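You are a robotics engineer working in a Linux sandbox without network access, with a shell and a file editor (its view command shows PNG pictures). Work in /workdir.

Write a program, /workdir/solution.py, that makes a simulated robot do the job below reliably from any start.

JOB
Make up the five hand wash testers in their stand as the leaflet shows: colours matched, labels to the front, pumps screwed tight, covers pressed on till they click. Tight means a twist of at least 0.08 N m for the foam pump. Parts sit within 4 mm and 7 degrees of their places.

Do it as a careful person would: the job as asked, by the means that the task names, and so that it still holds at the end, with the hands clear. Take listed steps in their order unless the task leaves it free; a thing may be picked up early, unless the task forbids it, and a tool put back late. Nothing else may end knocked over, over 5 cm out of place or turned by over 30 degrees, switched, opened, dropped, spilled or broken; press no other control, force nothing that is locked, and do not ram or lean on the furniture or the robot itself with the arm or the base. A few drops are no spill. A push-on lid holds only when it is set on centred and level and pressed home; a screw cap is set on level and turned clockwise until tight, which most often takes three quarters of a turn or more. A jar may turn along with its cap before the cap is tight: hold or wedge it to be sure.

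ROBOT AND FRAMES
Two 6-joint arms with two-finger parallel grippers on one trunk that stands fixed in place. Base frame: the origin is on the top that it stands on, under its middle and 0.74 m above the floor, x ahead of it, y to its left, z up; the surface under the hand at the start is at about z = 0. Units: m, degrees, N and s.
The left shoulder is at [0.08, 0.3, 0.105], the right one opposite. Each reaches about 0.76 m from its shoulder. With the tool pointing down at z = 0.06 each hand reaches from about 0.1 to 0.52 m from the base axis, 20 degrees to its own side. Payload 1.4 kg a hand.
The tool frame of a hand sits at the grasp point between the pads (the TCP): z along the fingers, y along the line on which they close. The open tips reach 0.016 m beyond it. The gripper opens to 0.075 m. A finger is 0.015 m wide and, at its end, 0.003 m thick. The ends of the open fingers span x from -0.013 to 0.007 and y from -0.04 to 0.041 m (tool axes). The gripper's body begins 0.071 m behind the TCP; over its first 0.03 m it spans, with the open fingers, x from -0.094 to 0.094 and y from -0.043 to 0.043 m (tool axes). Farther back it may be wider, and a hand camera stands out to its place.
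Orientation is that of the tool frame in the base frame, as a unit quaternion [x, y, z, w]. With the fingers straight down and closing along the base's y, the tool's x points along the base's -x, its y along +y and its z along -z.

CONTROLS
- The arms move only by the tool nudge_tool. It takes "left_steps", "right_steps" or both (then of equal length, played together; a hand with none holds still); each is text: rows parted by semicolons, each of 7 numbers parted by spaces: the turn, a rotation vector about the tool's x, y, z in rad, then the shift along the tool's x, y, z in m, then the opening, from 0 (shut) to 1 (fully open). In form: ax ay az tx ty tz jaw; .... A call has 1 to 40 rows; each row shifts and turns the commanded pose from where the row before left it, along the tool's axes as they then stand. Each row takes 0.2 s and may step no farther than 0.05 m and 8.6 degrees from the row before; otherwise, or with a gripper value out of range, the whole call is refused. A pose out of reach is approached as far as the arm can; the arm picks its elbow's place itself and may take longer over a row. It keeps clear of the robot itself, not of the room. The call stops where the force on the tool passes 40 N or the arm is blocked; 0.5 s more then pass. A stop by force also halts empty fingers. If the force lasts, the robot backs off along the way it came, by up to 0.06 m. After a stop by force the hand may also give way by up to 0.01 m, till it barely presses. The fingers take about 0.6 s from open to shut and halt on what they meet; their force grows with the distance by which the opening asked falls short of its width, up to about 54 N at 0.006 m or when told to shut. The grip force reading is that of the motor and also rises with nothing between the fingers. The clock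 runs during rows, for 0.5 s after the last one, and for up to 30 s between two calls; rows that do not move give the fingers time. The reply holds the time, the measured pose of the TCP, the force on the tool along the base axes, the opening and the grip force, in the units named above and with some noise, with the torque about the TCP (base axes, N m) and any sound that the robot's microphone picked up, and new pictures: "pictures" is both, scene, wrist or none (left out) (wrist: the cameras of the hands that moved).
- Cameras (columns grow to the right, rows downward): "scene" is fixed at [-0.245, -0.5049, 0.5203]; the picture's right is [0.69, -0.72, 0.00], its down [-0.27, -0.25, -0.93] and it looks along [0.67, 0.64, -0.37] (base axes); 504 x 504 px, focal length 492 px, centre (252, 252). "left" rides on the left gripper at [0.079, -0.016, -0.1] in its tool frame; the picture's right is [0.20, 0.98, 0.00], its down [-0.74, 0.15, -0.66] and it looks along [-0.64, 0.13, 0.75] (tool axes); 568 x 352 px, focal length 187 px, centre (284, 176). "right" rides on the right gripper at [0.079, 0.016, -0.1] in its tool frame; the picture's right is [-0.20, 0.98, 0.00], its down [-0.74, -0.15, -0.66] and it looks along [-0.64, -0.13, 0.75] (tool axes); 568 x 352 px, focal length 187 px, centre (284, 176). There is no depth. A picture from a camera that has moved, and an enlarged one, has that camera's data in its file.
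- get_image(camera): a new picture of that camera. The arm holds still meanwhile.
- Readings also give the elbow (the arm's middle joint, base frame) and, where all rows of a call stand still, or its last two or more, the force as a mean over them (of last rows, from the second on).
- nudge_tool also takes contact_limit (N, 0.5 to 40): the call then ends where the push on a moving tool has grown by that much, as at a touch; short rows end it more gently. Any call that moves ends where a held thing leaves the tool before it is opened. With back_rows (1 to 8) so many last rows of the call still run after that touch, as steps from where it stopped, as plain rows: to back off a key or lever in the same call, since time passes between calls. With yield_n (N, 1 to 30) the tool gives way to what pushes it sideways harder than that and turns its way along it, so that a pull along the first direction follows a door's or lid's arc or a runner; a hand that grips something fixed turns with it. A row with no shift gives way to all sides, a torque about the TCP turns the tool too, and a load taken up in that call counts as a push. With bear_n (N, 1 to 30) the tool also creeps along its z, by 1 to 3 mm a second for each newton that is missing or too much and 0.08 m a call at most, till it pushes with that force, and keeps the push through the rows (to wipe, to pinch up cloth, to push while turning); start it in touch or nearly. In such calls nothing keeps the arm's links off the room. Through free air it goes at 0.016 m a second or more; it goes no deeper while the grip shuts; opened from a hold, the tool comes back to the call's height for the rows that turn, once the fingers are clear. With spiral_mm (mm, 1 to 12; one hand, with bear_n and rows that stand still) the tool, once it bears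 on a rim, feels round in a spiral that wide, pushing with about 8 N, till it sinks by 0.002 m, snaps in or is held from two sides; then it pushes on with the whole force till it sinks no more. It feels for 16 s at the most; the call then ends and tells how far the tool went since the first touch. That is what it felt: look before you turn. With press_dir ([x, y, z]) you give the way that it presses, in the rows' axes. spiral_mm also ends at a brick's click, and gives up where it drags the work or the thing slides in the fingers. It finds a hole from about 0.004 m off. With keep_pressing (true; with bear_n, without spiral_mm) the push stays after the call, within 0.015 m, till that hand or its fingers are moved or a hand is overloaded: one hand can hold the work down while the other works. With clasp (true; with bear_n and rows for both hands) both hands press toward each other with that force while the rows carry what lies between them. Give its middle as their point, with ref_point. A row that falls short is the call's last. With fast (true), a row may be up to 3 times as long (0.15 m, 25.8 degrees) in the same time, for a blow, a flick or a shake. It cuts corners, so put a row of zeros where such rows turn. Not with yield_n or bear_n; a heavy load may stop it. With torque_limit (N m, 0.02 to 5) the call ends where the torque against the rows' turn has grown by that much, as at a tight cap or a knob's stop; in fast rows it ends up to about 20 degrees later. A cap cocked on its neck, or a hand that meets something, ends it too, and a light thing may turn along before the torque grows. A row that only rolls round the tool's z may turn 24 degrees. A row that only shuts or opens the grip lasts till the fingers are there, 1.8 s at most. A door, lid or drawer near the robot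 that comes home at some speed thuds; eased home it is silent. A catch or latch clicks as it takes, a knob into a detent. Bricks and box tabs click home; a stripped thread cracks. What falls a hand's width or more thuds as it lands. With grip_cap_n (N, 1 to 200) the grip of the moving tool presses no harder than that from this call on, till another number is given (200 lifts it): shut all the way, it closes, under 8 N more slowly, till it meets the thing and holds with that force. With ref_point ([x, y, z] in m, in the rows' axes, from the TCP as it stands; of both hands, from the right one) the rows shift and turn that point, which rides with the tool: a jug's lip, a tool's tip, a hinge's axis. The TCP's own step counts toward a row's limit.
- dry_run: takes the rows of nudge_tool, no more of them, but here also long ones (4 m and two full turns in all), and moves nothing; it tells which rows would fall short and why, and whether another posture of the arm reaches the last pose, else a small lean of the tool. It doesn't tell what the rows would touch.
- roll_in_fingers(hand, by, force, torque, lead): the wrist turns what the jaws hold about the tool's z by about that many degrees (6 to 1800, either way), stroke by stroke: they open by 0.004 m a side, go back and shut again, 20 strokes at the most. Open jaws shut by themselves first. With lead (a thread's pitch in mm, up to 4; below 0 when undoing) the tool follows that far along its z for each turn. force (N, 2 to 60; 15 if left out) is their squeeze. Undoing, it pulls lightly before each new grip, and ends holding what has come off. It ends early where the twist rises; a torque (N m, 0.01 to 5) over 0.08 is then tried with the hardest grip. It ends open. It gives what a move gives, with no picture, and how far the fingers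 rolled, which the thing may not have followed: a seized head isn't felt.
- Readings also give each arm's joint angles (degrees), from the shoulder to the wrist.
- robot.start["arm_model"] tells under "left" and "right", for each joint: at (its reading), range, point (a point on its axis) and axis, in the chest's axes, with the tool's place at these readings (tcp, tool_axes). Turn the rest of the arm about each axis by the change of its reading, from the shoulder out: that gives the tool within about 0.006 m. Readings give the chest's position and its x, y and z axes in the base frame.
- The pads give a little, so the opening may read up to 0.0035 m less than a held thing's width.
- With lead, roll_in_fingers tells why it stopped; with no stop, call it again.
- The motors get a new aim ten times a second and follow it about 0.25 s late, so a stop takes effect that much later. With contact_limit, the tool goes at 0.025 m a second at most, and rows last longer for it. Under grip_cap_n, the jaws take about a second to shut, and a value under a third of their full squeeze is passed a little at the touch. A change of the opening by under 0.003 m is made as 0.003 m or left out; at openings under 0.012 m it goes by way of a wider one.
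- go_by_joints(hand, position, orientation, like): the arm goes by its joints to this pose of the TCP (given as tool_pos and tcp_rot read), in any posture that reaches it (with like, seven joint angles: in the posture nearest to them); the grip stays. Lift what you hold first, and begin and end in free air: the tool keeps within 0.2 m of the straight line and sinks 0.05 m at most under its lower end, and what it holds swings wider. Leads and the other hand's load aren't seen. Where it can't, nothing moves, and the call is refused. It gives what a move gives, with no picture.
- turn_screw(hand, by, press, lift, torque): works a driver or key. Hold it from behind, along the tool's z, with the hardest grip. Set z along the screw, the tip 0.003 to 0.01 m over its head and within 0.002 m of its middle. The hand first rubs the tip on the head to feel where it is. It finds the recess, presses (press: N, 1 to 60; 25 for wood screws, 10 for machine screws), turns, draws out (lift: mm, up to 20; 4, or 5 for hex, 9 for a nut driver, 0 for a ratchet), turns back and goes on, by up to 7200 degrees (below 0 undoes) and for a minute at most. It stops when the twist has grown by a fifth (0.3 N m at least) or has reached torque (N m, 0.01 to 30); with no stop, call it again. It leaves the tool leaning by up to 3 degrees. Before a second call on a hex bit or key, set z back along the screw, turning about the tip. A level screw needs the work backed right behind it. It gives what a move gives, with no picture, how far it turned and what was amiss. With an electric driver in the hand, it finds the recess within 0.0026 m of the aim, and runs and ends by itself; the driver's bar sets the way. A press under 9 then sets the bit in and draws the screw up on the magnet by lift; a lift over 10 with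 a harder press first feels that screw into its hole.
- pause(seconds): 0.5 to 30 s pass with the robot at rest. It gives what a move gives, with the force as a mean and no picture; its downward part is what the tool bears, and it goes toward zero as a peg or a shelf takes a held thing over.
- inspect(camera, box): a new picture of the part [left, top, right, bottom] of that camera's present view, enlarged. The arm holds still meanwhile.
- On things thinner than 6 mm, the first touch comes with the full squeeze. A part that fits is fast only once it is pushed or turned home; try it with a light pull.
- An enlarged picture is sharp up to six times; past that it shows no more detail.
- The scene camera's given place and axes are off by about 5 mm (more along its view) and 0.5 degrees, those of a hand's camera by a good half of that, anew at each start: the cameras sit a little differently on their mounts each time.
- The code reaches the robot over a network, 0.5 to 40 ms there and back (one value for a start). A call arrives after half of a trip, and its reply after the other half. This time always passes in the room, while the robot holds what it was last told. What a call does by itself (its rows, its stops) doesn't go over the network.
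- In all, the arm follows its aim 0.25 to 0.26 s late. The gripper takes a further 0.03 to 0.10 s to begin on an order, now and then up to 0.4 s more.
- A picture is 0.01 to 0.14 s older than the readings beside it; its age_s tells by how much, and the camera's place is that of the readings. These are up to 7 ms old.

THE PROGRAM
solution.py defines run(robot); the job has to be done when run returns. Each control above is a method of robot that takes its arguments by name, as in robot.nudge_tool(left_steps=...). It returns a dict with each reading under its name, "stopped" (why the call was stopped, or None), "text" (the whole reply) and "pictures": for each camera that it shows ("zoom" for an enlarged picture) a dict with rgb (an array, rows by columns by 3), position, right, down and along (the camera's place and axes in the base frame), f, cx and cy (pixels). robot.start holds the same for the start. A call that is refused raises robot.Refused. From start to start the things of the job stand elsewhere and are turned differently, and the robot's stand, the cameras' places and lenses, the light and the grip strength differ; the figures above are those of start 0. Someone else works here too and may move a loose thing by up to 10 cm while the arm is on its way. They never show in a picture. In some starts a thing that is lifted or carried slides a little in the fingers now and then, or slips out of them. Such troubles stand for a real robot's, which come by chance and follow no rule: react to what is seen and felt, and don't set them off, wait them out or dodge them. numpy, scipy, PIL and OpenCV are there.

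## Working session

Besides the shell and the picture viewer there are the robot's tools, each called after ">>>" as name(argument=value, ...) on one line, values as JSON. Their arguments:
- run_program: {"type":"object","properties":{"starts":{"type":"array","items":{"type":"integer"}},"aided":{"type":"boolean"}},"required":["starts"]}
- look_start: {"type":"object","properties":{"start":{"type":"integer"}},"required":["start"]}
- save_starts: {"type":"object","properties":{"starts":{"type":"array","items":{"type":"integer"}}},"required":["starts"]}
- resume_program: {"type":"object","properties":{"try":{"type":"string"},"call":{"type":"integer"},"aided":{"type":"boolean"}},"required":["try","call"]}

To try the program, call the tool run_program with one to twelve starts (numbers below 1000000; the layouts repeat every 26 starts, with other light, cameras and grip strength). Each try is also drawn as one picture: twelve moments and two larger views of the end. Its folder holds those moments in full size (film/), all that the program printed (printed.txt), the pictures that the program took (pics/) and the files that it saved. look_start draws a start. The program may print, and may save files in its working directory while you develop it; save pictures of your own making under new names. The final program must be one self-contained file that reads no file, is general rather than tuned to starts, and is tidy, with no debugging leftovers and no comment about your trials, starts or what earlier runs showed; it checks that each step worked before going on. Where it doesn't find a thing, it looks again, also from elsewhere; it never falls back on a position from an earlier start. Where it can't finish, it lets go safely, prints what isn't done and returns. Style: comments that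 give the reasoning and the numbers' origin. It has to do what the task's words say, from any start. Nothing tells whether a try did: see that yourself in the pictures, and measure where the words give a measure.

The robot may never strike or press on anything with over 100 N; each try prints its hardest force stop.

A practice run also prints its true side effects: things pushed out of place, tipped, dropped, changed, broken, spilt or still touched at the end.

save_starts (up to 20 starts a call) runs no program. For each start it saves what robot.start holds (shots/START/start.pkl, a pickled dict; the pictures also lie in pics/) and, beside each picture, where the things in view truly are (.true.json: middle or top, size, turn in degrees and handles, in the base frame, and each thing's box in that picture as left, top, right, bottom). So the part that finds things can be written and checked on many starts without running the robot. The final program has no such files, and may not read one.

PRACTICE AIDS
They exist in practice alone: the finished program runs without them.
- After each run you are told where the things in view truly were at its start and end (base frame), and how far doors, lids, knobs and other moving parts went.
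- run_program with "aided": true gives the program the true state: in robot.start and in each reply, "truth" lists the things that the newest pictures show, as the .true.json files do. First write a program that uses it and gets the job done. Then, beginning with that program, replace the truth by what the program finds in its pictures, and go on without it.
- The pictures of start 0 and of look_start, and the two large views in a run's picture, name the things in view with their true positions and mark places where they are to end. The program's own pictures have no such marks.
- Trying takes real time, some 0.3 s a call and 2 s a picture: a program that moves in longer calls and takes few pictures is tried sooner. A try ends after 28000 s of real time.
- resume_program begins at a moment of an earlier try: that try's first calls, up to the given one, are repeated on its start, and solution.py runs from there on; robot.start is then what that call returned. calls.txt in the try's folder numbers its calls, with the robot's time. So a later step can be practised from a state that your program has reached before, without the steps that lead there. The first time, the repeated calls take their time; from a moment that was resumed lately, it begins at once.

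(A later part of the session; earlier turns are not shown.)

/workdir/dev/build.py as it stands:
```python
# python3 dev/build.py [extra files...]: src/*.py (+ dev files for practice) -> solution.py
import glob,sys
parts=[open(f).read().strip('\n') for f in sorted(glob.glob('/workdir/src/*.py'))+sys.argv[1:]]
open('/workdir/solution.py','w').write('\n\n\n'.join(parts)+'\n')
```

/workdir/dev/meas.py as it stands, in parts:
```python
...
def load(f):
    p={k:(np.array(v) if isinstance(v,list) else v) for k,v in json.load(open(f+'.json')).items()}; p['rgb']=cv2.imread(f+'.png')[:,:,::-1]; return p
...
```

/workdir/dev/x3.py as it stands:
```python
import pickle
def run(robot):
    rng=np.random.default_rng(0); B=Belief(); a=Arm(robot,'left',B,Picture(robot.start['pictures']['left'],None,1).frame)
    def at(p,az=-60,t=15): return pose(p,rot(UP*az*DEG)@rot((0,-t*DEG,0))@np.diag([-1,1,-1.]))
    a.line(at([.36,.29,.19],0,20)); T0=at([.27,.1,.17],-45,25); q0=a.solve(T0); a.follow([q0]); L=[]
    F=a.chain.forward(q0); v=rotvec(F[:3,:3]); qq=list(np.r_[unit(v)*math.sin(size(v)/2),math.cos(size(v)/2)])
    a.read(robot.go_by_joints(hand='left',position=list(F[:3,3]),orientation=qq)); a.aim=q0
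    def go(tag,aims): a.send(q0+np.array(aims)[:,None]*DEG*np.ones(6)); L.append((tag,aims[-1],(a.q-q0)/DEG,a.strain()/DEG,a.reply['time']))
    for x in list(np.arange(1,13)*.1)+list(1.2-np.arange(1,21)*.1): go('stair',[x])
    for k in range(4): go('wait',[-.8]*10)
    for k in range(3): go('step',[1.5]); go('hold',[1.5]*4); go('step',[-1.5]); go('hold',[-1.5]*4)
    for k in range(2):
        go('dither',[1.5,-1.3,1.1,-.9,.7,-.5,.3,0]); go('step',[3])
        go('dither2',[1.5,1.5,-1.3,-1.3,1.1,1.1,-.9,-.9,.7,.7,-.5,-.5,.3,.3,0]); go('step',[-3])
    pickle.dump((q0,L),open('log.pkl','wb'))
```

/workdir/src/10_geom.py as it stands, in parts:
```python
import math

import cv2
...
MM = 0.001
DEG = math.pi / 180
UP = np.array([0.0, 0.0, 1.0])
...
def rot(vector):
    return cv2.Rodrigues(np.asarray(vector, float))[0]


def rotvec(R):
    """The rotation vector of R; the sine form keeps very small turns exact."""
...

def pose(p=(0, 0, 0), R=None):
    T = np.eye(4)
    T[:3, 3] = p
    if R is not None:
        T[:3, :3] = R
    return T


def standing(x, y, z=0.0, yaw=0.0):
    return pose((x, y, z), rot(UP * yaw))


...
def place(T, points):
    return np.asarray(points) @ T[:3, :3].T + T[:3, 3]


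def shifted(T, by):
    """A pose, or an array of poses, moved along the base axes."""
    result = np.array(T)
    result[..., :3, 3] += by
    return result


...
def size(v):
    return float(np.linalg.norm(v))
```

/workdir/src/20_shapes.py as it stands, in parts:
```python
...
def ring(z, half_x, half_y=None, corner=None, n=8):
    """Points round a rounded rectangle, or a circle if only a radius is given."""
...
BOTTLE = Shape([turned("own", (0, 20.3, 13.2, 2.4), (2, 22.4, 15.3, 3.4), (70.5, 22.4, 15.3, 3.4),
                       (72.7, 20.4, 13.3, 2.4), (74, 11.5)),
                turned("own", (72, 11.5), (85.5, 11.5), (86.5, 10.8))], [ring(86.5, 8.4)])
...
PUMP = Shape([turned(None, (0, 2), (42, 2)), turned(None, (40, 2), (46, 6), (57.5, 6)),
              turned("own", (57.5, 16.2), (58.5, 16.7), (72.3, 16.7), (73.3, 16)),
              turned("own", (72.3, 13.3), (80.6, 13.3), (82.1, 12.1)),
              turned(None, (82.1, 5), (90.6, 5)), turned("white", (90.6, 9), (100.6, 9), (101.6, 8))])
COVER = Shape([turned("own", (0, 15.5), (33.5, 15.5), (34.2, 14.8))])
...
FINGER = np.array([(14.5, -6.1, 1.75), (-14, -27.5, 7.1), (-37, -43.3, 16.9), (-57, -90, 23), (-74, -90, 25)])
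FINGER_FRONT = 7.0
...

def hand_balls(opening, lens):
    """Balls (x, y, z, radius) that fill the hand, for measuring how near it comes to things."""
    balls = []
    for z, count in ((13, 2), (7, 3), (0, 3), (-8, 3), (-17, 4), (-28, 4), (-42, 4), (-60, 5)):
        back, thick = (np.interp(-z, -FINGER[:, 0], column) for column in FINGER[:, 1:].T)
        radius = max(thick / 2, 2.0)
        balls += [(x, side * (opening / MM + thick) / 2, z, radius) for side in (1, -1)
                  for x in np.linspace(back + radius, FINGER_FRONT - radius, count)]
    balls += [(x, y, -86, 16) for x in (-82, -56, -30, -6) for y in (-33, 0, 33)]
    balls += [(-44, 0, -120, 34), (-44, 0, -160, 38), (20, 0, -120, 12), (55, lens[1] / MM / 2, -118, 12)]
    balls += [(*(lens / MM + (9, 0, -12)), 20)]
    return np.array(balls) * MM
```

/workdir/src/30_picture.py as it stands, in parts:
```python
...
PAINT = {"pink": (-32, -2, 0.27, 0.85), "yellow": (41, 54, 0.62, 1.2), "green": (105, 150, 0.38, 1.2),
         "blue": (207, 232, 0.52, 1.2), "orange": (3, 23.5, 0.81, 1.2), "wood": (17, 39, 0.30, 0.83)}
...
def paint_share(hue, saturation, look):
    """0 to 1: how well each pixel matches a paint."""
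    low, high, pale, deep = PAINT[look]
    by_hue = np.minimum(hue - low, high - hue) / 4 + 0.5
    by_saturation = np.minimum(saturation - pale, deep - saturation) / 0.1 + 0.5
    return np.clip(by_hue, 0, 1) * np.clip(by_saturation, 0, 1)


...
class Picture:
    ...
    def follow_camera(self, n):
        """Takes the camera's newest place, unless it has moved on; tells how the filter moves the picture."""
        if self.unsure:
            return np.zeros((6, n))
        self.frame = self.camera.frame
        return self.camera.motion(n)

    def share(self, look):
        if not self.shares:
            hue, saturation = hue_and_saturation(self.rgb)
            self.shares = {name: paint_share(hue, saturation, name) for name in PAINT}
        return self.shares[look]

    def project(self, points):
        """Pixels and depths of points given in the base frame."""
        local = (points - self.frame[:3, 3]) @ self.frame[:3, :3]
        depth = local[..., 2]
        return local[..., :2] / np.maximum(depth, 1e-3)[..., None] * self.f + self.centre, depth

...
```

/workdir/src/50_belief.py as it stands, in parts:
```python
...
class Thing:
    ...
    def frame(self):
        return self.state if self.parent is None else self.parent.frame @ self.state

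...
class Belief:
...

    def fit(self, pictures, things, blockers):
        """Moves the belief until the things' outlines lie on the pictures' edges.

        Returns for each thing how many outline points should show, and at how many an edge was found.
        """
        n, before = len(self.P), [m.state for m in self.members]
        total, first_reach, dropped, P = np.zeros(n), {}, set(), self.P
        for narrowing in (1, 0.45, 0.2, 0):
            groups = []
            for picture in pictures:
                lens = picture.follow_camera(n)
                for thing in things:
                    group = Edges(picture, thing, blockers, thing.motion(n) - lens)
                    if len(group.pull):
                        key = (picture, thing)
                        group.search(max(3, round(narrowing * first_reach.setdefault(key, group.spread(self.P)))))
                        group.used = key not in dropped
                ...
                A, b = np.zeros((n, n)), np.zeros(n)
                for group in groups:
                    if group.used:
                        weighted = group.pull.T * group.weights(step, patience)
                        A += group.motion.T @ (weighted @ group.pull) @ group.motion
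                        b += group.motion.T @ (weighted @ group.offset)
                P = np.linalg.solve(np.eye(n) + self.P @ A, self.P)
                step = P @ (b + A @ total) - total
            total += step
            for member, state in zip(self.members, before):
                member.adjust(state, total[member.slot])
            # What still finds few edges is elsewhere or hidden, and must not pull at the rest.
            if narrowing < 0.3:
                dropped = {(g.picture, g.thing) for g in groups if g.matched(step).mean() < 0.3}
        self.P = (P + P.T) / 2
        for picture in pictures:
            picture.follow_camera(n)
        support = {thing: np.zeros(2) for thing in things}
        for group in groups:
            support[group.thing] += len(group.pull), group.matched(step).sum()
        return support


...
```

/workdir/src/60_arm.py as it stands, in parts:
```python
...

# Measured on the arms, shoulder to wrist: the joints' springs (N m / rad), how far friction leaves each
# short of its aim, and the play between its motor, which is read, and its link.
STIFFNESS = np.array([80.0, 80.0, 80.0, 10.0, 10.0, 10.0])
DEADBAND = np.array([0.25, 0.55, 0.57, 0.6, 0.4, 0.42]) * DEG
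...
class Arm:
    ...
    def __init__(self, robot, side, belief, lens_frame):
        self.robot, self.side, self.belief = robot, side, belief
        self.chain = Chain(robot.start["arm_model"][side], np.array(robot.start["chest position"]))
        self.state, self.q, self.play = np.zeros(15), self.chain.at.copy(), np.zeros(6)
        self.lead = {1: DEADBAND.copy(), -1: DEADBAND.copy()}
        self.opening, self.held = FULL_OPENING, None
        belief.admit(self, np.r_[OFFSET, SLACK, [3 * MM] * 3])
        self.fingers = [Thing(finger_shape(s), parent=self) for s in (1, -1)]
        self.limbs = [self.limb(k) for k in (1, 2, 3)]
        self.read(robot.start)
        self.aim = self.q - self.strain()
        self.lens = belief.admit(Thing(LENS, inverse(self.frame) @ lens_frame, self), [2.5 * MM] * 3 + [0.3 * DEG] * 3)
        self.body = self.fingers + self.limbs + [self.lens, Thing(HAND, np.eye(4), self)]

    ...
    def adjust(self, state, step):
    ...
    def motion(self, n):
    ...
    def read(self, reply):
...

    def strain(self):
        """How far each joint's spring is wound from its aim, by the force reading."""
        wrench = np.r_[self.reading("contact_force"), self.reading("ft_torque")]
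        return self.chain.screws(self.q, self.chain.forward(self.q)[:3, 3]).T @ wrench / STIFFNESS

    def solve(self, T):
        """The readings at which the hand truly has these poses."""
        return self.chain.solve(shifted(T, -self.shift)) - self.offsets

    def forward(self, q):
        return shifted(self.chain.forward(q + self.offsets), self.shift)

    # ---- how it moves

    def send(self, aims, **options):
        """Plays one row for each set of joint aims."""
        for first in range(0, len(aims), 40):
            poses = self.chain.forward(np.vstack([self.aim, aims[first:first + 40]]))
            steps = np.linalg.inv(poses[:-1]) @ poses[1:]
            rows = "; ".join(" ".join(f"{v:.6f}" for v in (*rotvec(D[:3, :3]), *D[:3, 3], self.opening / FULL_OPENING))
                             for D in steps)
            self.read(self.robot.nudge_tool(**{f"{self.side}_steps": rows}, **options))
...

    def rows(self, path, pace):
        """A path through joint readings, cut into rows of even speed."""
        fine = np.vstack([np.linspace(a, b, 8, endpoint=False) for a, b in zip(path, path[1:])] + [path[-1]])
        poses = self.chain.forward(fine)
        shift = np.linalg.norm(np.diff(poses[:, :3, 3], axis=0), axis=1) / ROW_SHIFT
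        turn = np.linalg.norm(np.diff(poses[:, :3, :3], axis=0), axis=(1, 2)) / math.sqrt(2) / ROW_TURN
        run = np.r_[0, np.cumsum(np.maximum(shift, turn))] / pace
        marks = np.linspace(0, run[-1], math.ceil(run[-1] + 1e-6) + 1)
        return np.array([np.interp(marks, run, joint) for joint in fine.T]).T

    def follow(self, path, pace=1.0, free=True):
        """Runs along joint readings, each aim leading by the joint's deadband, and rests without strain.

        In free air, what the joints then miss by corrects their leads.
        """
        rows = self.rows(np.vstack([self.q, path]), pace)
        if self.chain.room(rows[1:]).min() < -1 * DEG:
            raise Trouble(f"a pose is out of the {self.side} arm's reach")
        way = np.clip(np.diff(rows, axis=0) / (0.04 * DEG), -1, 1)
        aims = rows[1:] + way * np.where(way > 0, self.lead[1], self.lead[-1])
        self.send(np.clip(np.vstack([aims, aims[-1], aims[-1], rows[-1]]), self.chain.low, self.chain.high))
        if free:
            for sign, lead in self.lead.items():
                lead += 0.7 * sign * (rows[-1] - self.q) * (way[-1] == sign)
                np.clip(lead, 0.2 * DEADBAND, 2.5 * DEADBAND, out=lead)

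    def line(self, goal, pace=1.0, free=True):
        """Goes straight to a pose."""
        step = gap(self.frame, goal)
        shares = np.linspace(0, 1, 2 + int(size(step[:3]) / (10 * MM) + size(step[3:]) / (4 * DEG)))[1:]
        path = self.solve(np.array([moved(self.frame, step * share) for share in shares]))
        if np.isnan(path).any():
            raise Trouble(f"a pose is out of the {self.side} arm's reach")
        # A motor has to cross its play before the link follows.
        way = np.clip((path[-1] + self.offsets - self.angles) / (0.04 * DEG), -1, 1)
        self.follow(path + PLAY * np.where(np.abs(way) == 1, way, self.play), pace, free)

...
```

```bash
cd /workdir && sed -i "s/np.ones(6)); L.append((tag,aims\[-1\],(a.q-q0)\/DEG,a.strain()\/DEG/SG); L.append((tag,aims[-1],(a.q-q0)\/DEG*SG,a.strain()\/DEG*SG/; s/^import pickle/import pickle\nSG=np.array([1,1,-1,1,1,1])/; s/\[3\]/[1.5]/; s/\[-3\]/[-1.5]/" dev/x3.py && python3 dev/build.py dev/x3.py
```

```text
(no output)
```

>>> run_program(starts=[3], aided=true)

```text
start 3: the program ran to its end; ended at 65 s after 59 calls; force stops 0; side effects: none; picture: runs/012_start3/film.png
truly, at the start (base frame, m): tester stand middle [0.196, 0.067, 0.017], turned -90.0 degrees; tester bottle middle [0.361, 0.172, 0.044], turned -175.0 degrees; tester bottle middle [0.366, 0.368, 0.044], turned 177.0 degrees; tester bottle middle [0.222, -0.221, 0.044], turned -145.0 degrees; tester bottle middle [0.48, 0.376, 0.044], turned -154.0 degrees; tester bottle middle [0.352, 0.299, 0.044], turned 166.0 degrees; foam pump middle [0.364, -0.059, 0.065], turned -95.0 degrees; pump cover middle [0.339, 0.227, 0.017], turned 108.0 degrees; foam pump middle [0.352, -0.208, 0.065],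 turned -44.0 degrees; pump cover middle [0.317, 0.121, 0.017], turned 86.0 degrees; foam pump middle [0.368, -0.009, 0.065], turned 5.0 degrees; pump cover middle [0.27, 0.272, 0.017], turned 85.0 degrees; foam pump middle [0.36, -0.109, 0.065], turned 55.0 degrees; pump cover middle [0.273, -0.012, 0.017], turned 125.0 degrees; foam pump middle [0.356, -0.159, 0.065], turned 105.0 degrees; pump cover middle [0.286, 0.333, 0.017], turned 76.0 degrees
truly, at the end (base frame, m): tester stand middle [0.196, 0.067, 0.017], turned -90.0 degrees; tester bottle middle [0.361, 0.172, 0.044], turned -175.0 degrees; tester bottle middle [0.366, 0.368, 0.044], turned 177.0 degrees; tester bottle middle [0.222, -0.221, 0.044], turned -145.0 degrees; tester bottle middle [0.48, 0.376, 0.044], turned -154.0 degrees; tester bottle middle [0.352, 0.299, 0.044], turned 166.0 degrees; foam pump middle [0.364, -0.059, 0.065], turned -95.0 degrees; pump cover middle [0.339, 0.227, 0.017], turned 108.0 degrees; foam pump middle [0.352, -0.208, 0.065], turned -44.0 degrees; pump cover middle [0.317, 0.121, 0.017], turned 86.0 degrees; foam pump middle [0.368, -0.009, 0.065], turned 5.0 degrees; pump cover middle [0.27, 0.272, 0.017], turned 85.0 degrees; foam pump middle [0.36, -0.109, 0.065], turned 55.0 degrees; pump cover middle [0.273, -0.012, 0.017], turned 125.0 degrees; foam pump middle [0.356, -0.159, 0.065], turned 105.0 degrees; pump cover middle [0.286, 0.333, 0.017], turned 76.0 degrees
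```

```bash
cd /workdir && python3 - <<'E'
import pickle,numpy as np
np.set_printoptions(precision=2,suppress=True,linewidth=160,formatter={'float':lambda v:'%5.2f'%v})
q0,L=pickle.load(open('runs/012_start3/log.pkl','rb')); print(np.degrees(q0))
for t,x,q,s,tm in L: print('%-7s %5.2f'%(t,x),q)
E
```

```text
[43.48 -8.82 103.33 60.49 89.35 -1.38]
stair    0.10 [-0.14  0.24  0.41 -0.09 -0.28  0.16]
stair    0.20 [-0.13  0.21  0.36 -0.11 -0.28  0.16]
stair    0.30 [-0.05  0.23  0.37 -0.02 -0.35  0.15]
stair    0.40 [-0.05  0.23  0.37 -0.02 -0.35  0.15]
stair    0.50 [-0.01  0.26  0.41  0.00 -0.33  0.16]
stair    0.60 [ 0.35  0.33  0.42  0.14  0.14  0.18]
stair    0.70 [ 0.35  0.33  0.42  0.14  0.14  0.18]
stair    0.80 [ 0.36  0.31  0.42  0.13  0.23  0.28]
stair    0.90 [ 0.43  0.33  0.42  0.15  0.16  0.27]
stair    1.00 [ 0.43  0.33  0.42  0.15  0.16  0.27]
stair    1.10 [ 0.77  0.80  0.51  0.62  0.61  0.57]
stair    1.20 [ 0.76  0.80  0.51  0.63  0.64  0.59]
stair    1.10 [ 0.77  0.80  0.51  0.63  0.63  0.60]
stair    1.00 [ 0.94  0.82  0.53  0.60  0.74  0.78]
stair    0.90 [ 0.94  0.81  0.53  0.61  0.74  0.78]
stair    0.80 [ 0.94  0.81  0.53  0.61  0.74  0.78]
stair    0.70 [ 0.76  0.81  0.55  0.62  0.64  0.67]
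stair    0.60 [ 0.81  0.75  0.52  0.59  0.74  0.72]
stair    0.50 [ 0.72  0.77  0.52  0.58  0.63  0.67]
stair    0.40 [ 0.67  0.77  0.52  0.60  0.64  0.68]
stair    0.30 [ 0.67  0.77  0.52  0.60  0.64  0.68]
stair    0.20 [ 0.54  0.76  0.51  0.60  0.54  0.68]
stair    0.10 [ 0.54  0.73  0.47  0.57  0.54  0.68]
stair   -0.00 [ 0.37  0.73  0.47  0.56  0.43  0.60]
stair   -0.10 [ 0.26  0.48  0.38  0.39  0.42  0.28]
stair   -0.20 [ 0.26  0.48  0.38  0.39  0.42  0.28]
stair   -0.30 [ 0.25  0.49  0.38  0.43  0.44  0.29]
stair   -0.40 [ 0.03  0.42  0.35  0.39  0.34  0.07]
stair   -0.50 [-0.01  0.43  0.36  0.39  0.31  0.07]
stair   -0.60 [-0.48 -0.24 -0.38 -0.09 -0.18 -0.29]
stair   -0.70 [-0.48 -0.23 -0.38 -0.09 -0.18 -0.29]
stair   -0.80 [-0.79 -0.27 -0.37 -0.07 -0.35 -0.51]
wait    -0.80 [-0.82 -0.26 -0.37 -0.07 -0.38 -0.52]
wait    -0.80 [-0.84 -0.26 -0.37 -0.07 -0.37 -0.52]
wait    -0.80 [-0.85 -0.29 -0.42 -0.09 -0.37 -0.53]
wait    -0.80 [-0.85 -0.31 -0.42 -0.11 -0.36 -0.50]
step     1.50 [ 1.16  0.87  0.87  1.11  1.04  1.05]
hold     1.50 [ 1.16  0.88  0.88  1.09  0.95  0.99]
step    -1.50 [-0.93 -1.00 -1.17 -1.18 -0.87 -1.02]
hold    -1.50 [-1.04 -0.98 -1.15 -1.13 -0.87 -1.00]
step     1.50 [ 1.23  0.94  0.92  1.04  0.95  1.36]
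hold     1.50 [ 1.24  0.93  0.93  1.01  0.92  1.30]
step    -1.50 [-1.15 -0.71 -0.92 -0.90 -1.06 -1.13]
hold    -1.50 [-1.13 -0.71 -0.93 -0.90 -0.98 -1.02]
step     1.50 [ 1.14  1.15  0.95  0.98  0.95  1.09]
hold     1.50 [ 1.14  1.22  1.05  1.01  0.87  1.10]
step    -1.50 [-1.28 -0.67 -0.85 -0.91 -1.24 -1.19]
hold    -1.50 [-1.32 -0.66 -0.87 -0.91 -1.19 -1.09]
dither   0.00 [-0.06  0.09  0.15  0.20 -0.16 -0.21]
step     1.50 [ 1.20  1.15  1.12  1.09  1.05  0.99]
dither2  0.00 [ 0.06  0.06 -0.06 -0.02  0.04  0.06]
step    -1.50 [-1.08 -0.99 -0.97 -0.98 -0.87 -1.09]
dither   0.00 [-0.15 -0.09 -0.21 -0.20 -0.08 -0.20]
step     1.50 [ 1.07  0.79  0.64  0.81  0.92  1.00]
dither2  0.00 [ 0.00 -0.16 -0.35 -0.10  0.04 -0.20]
step    -1.50 [-1.37 -1.17 -1.25 -0.99 -0.88 -1.31]
```

```bash
cd /workdir
python3 - <<'E'
p='/workdir/src/60_arm.py'; s=open(p).read()
s=s.replace('''# Measured on the arms, shoulder to wrist: the joints' springs (N m / rad), how far friction leaves each
# short of its aim, and the play between its motor, which is read, and its link.''','''# Measured on the arms, shoulder to wrist: the joints' springs (N m / rad), how far friction leaves each
# short of its aim, and the play between its motor, which is read, and its link.''')
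s=s.replace("        self.lead = {1: DEADBAND.copy(), -1: DEADBAND.copy()}\n","        self.lead = DEADBAND.copy()\n")
s=s.replace("        self.aim = self.q - self.strain()\n        self.lens","        self.aim, self.aim_known = self.q, False\n        self.lens")
s=s.replace("                self.aim = self.q - self.strain()\n","                self.aim, self.aim_known = self.q, False\n")
a=s.index("    def strain(self):"); b=s.index("    def solve(self, T):"); s=s[:a]+s[b:]
s=s.replace('''    def rows(self, path, pace):''','''    def learn_aim(self):
        """Rows count from the last aim, which is not told. A move by joints to where it is sets it."""
        if not self.aim_known:
            here, T = self.q, self.chain.forward(self.q)
            try:
                self.read(self.robot.go_by_joints(hand=self.side, position=T[:3, 3].tolist(),
                                                  orientation=to_quaternion(T[:3, :3]).tolist()))
                self.aim, self.aim_known = here, True
            except self.robot.Refused:
                self.aim = here

    def rows(self, path, pace):''')
s=s.replace('''        way = np.clip(np.diff(rows, axis=0) / (0.04 * DEG), -1, 1)
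        aims = rows[1:] + way * np.where(way > 0, self.lead[1], self.lead[-1])
''','''        way = np.clip(np.diff(rows, axis=0) / (0.1 * DEG), -1, 1)
        aims = rows[1:] + way * self.lead
''')
s=s.replace('''            for sign, lead in self.lead.items():
                lead += 0.7 * sign * (rows[-1] - self.q) * (way[-1] == sign)
                np.clip(lead, 0.2 * DEADBAND, 2.5 * DEADBAND, out=lead)
''','''            self.lead = np.clip(self.lead + 0.1 * np.trunc(way[-1]) * (rows[-1] - self.q), DEADBAND / 3, DEADBAND * 2.5)
''')
s=s.replace("way = np.clip((path[-1] + self.offsets - self.angles) / (0.04 * DEG), -1, 1)","way = np.clip((path[-1] + self.offsets - self.angles) / (0.1 * DEG), -1, 1)")
s=s.replace('''    # ---- how it moves
''','''    def balls(self, q, opening):
        """Balls that fill hand and forearm, for an array of readings and openings: (poses, balls, 4)."""
        hand = np.tile(HAND_BALLS[:, :4], (len(q), 1, 1))
        hand[..., 1] += HAND_BALLS[:, 4] * np.reshape(opening, (-1, 1)) / 2
        hand[:, -1, :3] += self.lens.state[:3, 3]
        links = shifted(self.chain.links(q + self.offsets), self.shift)
        p = self.chain.points
        arm = [carried(links[:, k], np.r_[point, 0.045][None])
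               for k, point in ((2, p[2]), (2, (p[2] + p[3]) / 2), (2, p[3]), (3, p[4]))]
        return np.concatenate([carried(links[:, 5] @ self.chain.home, hand)] + arm, 1)

    # ---- how it moves
''')
open(p,'w').write(s)

p='/workdir/src/10_geom.py'; s=open(p).read()
s=s.replace('''def pose(p=''','''def to_quaternion(R):
    vector = rotvec(R)
    return np.r_[vector * np.sinc(size(vector) / (2 * math.pi)) / 2, math.cos(size(vector) / 2)]


def pose(p=''')
s=s.replace('''def shifted(T, by):''','''def carried(frames, balls):
    """Balls (x, y, z, radius) given in each of an array of frames, in the base frame."""
    centres = balls[..., :3] @ frames[:, :3, :3].transpose(0, 2, 1) + frames[:, None, :3, 3]
    return np.concatenate([centres, np.broadcast_to(balls[..., 3:], centres.shape[:2] + (1,))], 2)


def shifted(T, by):''')
open(p,'w').write(s)

p='/workdir/src/20_shapes.py'; s=open(p).read()
a=s.index("def hand_balls(opening, lens):")
s=s[:a]+'''def hand_balls():
    """Balls that fill the shut hand: x, y, z, radius, and the side to which each goes as the hand opens.

    The last one is the camera's, counted from its lens.
    """
    balls = []
    for z, count in ((13.5, 2), (7, 3), (0, 3), (-8, 3), (-17, 4), (-28, 4), (-42, 4), (-60, 5)):
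        back, thick = (np.interp(-z, -FINGER[:, 0], column) for column in FINGER[:, 1:].T)
        radius = max(thick / 2, 2.0)
        balls += [(x, side * thick / 2, z, radius, side) for side in (1, -1)
                  for x in np.linspace(back + radius, FINGER_FRONT - radius, count)]
    balls += [(x, y, -86, 17, 0) for x in (-82, -56, -30, -6) for y in (-32, 0, 32)]
    balls += [(-44, 0, -120, 34, 0), (-44, 0, -160, 38, 0), (20, 0, -120, 14, 0), (55, 0, -118, 18, 0), (9, 0, -12, 23, 0)]
    return np.array(balls) * (MM, MM, MM, MM, 1)


HAND_BALLS = hand_balls()
DOWN = np.diag([-1.0, 1.0, -1.0])
PAD = np.array([0.0, 0.0, 8 * MM])    # the spot between the pads that goes onto a thing's axis


def tool_pose(p, heading, tilt):
    """A pose whose fingers point down, tilted about the closing line toward the heading."""
    return pose(p, rot(UP * heading) @ rot((0, -tilt, 0)) @ DOWN)


def yaws(frame, step_deg, span_deg=360):
    """A frame turned about the upright through the base origin, in even steps."""
    return np.array([standing(0, 0, 0, a * DEG) @ frame for a in range(0, span_deg, step_deg)])


def resting(grip_height, height, axis=(0, 0, 0)):
    """A thing turned by `axis` (degrees), with its grip point at a height over the origin."""
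    return pose((0, 0, height * MM), rot(np.multiply(axis, DEG))) @ pose((0, 0, -grip_height * MM))


class Kind:
    """What bottles, pumps and covers each have in common.

    sides: the headings from which the pads close on it, with its width there. A round thing has one
    and may be spun to any. rests: the ways in which it stands or lies, the proper one first.
    """

    def __init__(self, name, shape, grip_height, sides, squeeze, rests):
        self.name, self.shape, self.squeeze, self.round = name, shape, squeeze, len(sides) == 1
        self.grip = np.array([0, 0, grip_height * MM])
        self.rests = [resting(grip_height, *rest) for rest in rests]
        self.spins = yaws(np.eye(4), 15 if self.round else 360)
        choices = [(heading * DEG, tilt * DEG, width * MM) for heading, width in sides for tilt in range(-140, 141, 10)]
        self.grasps = np.array([tool_pose(self.grip, heading, tilt) @ pose(-PAD) for heading, tilt, _ in choices])
        self.widths = np.array([width for _, _, width in choices])


# Grip heights leave the fingertips clear of the stand, the rack's top and the pump's collar.
BOTTLES = Kind("bottle", BOTTLE, 52, [(0, 31), (90, 45), (180, 31), (270, 45)], 20,
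               [(52,), (15.3, (90, 0, 0)), (22.4, (0, 90, 0))])
PUMPS = Kind("pump", PUMP, 69.5, [(0, 33.4)], 15, [(83.5,), (16.5, (0, 100, 0))])
COVERS = Kind("cover", COVER, 20, [(0, 31)], 8, [(20,), (15.5, (0, 90, 0))])
'''
open(p,'w').write(s)

p='/workdir/src/30_picture.py'; s=open(p).read()
s=s.replace('''    def share(self, look):''','''    def still(self):
        """A copy that no longer follows or corrects its camera, and is trusted to a millimetre."""
        picture = copy.copy(self)
        picture.unsure = 1 * MM
        return picture

    def share(self, look):''').replace('''            self.shares = {name: paint_share(hue, saturation, name) for name in PAINT}''','''            self.shares.update({name: paint_share(hue, saturation, name) for name in PAINT})''')
open(p,'w').write(s)
p='/workdir/src/10_geom.py'; s=open(p).read(); s=s.replace("import math\n","import copy\nimport math\n",1); open(p,'w').write(s)

p='/workdir/src/50_belief.py'; s=open(p).read()
s=s.replace("def fit(self, pictures, things, blockers):","def fit(self, pictures, things, blockers, start=None):")
s=s.replace('''        total, first_reach, dropped, P = np.zeros(n), {}, set(), self.P
        for narrowing in (1, 0.45, 0.2, 0):
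''','''        total, first_reach, dropped, P = np.zeros(n) if start is None else start, {}, set(), self.P
        for narrowing in (1, 0.45, 0.2, 0) if start is None else (0.45, 0.3, 0.2, 0):
            for member, state in zip(self.members, before):
                member.adjust(state, total[member.slot])
''')
s=s.replace('''            total += step
            for member, state in zip(self.members, before):
                member.adjust(state, total[member.slot])
''','''            total = total + step
''')
s=s.replace('''        self.P = (P + P.T) / 2
''','''        for member, state in zip(self.members, before):
            member.adjust(state, total[member.slot])
        self.P = (P + P.T) / 2
''')
s=s.replace('''        Returns for each thing how many outline points should show, and at how many an edge was found.''','''        `start` is a first guess at the correction. Returns for each thing how many outline points
        should show, and at how many of them an edge was found.''')
open(p,'w').write(s)
E
cat > src/70_search.py <<'E'
# ---------------------------------------------------------------- finding things

TOP = np.stack(np.meshgrid(np.arange(0.02, 0.74, 0.006), np.arange(-0.5, 0.62, 0.006), [0.0]), -1).reshape(-1, 3)
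COMPASS = ring(0, 1000, n=3)[:, :2]


def paint_of(thing):
    return thing.colour or "wood"


def look_up(image, pixels):
    """The image's values at the pixels; not a number outside it."""
    x, y = np.round(pixels).astype(int).T
    inside = (x >= 0) & (y >= 0) & (x < image.shape[1]) & (y < image.shape[0])
    return np.where(inside, image[y * inside, x * inside], np.nan).T


def unexplained(picture, look, known):
    """Where the picture shows a paint that none of the known things accounts for."""
    share = picture.share(look).copy()
    for thing in known:
        if paint_of(thing) == look:
            for solid in thing.shape.solids:
                pixels, depth = picture.project(place(thing.frame, solid.coarse))
                if depth.min() > 0.015:
                    hull = cv2.convexHull(np.round(pixels).astype(np.int32))
                    cv2.fillConvexPoly(share, hull, 0)
                    cv2.polylines(share, [hull], True, 0, 3)
    return share


def outline_score(picture, share, shape, frames, tolerance):
    """For each frame: along how much of the painted outline there is paint just inside and none outside."""
    corners = np.vstack([s.coarse for s in shape.solids if s.look in ("own", "wood")])
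    corners = corners[ConvexHull(corners).vertices]
    pixels, depth = picture.project(corners @ frames[:, :3, :3].transpose(0, 2, 1) + frames[:, None, :3, 3])
    ends = np.take_along_axis(pixels, (pixels @ COMPASS.T).argmax(1)[..., None], 1)
    sides = np.roll(ends, -1, 1) - ends
    length = np.linalg.norm(sides, axis=2) + 1e-6
    out = sides[..., ::-1] * (1, -1) / length[..., None]
    out *= np.maximum(tolerance * picture.f / np.maximum(depth.mean(1), 0.03), 2)[:, None, None]
    score = 0
    for part in (1 / 6, 1 / 2, 5 / 6):
        middle = np.clip(ends + part * sides, -1e4, 1e4)
        score = score + np.nan_to_num(look_up(share, middle - out) * (1 - look_up(share, middle + out))) / 3
    return (score * length).sum(1) / length.sum(1) * (depth.min(1) > 0.015)


def guesses(thing, postures, pictures, known, tolerance, count=3):
    """The likeliest places on the top for a thing in one of the postures (frames over the origin)."""
    shares = [unexplained(picture, paint_of(thing), known) for picture in pictures]
    painted = next(s for s in thing.shape.solids if s.look in ("own", "wood"))
    heart = TOP + place(postures[0], painted.centre)[2] * UP
    votes = 0
    for picture, share in zip(pictures, shares):
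        pixels, depth = picture.project(heart)
        # Closing the gaps keeps labels and holes from outvoting the paint round them.
        filled = cv2.morphologyEx(cv2.blur(share, (3, 3)), cv2.MORPH_CLOSE, np.ones((15, 15)))
        votes = votes + np.nan_to_num(look_up(filled, np.clip(pixels, -1e4, 1e4))) * (depth > 0.015)
    cells = np.argsort(-votes)[:min(1500, 16000 // len(postures))]
    cells = TOP[cells[votes[cells] > 0.5]]
    if not len(cells):
        return []
    centred = shifted(postures, -(postures @ np.r_[painted.centre, 1])[:, :3] * (1, 1, 0))
    frames = shifted(np.broadcast_to(centred, (len(cells),) + centred.shape), cells[:, None]).reshape(-1, 4, 4)
    score = sum(outline_score(p, share, thing.shape, frames, tolerance) ** 2 for p, share in zip(pictures, shares))
    best = []
    while len(best) < count and score.max() > 0.1:
        best.append(frames[score.argmax()])
        alike = np.abs((frames[:, :3, :3] * best[-1][:3, :3]).sum(1)).min(1) > 0.85
        score[alike & (np.linalg.norm(frames[:, :3, 3] - best[-1][:3, 3], axis=1) < 0.02)] = 0
    return best


def coarse_correction(belief, picture, things):
    """A first guess for a camera that may be degrees off: the best of many draws from the belief."""
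    n = len(belief.P)
    values, vectors = np.linalg.eigh(belief.P)
    draws = np.random.default_rng(0).normal(size=(4000, n)) * np.sqrt(np.maximum(values, 0)) @ vectors.T
    lens, score = picture.follow_camera(n), 0
    for thing in things:
        twists = draws @ (thing.motion(n) - lens).T
        frames = np.tile(thing.frame, (len(draws), 1, 1))
        frames[:, :3] += np.cross(twists[:, 3:, None], thing.frame[:3], axis=1 - 3)
        frames[:, :3, 3] += twists[:, :3]
        score = score + outline_score(picture, picture.share(paint_of(thing)), thing.shape, frames, 8 * MM) * thing.shape.radius
    return draws[np.argmax(score)]
E
python3 - <<'E'
p='/workdir/src/70_search.py'; s=open(p).read()
s=s.replace("frames[:, :3] += np.cross(twists[:, 3:, None], thing.frame[:3], axis=1 - 3)","frames[:, :3] += np.cross(twists[:, 3:, None], thing.frame[None, :3], axis=1)")
open(p,'w').write(s)
E
```

```text
(no output)
```

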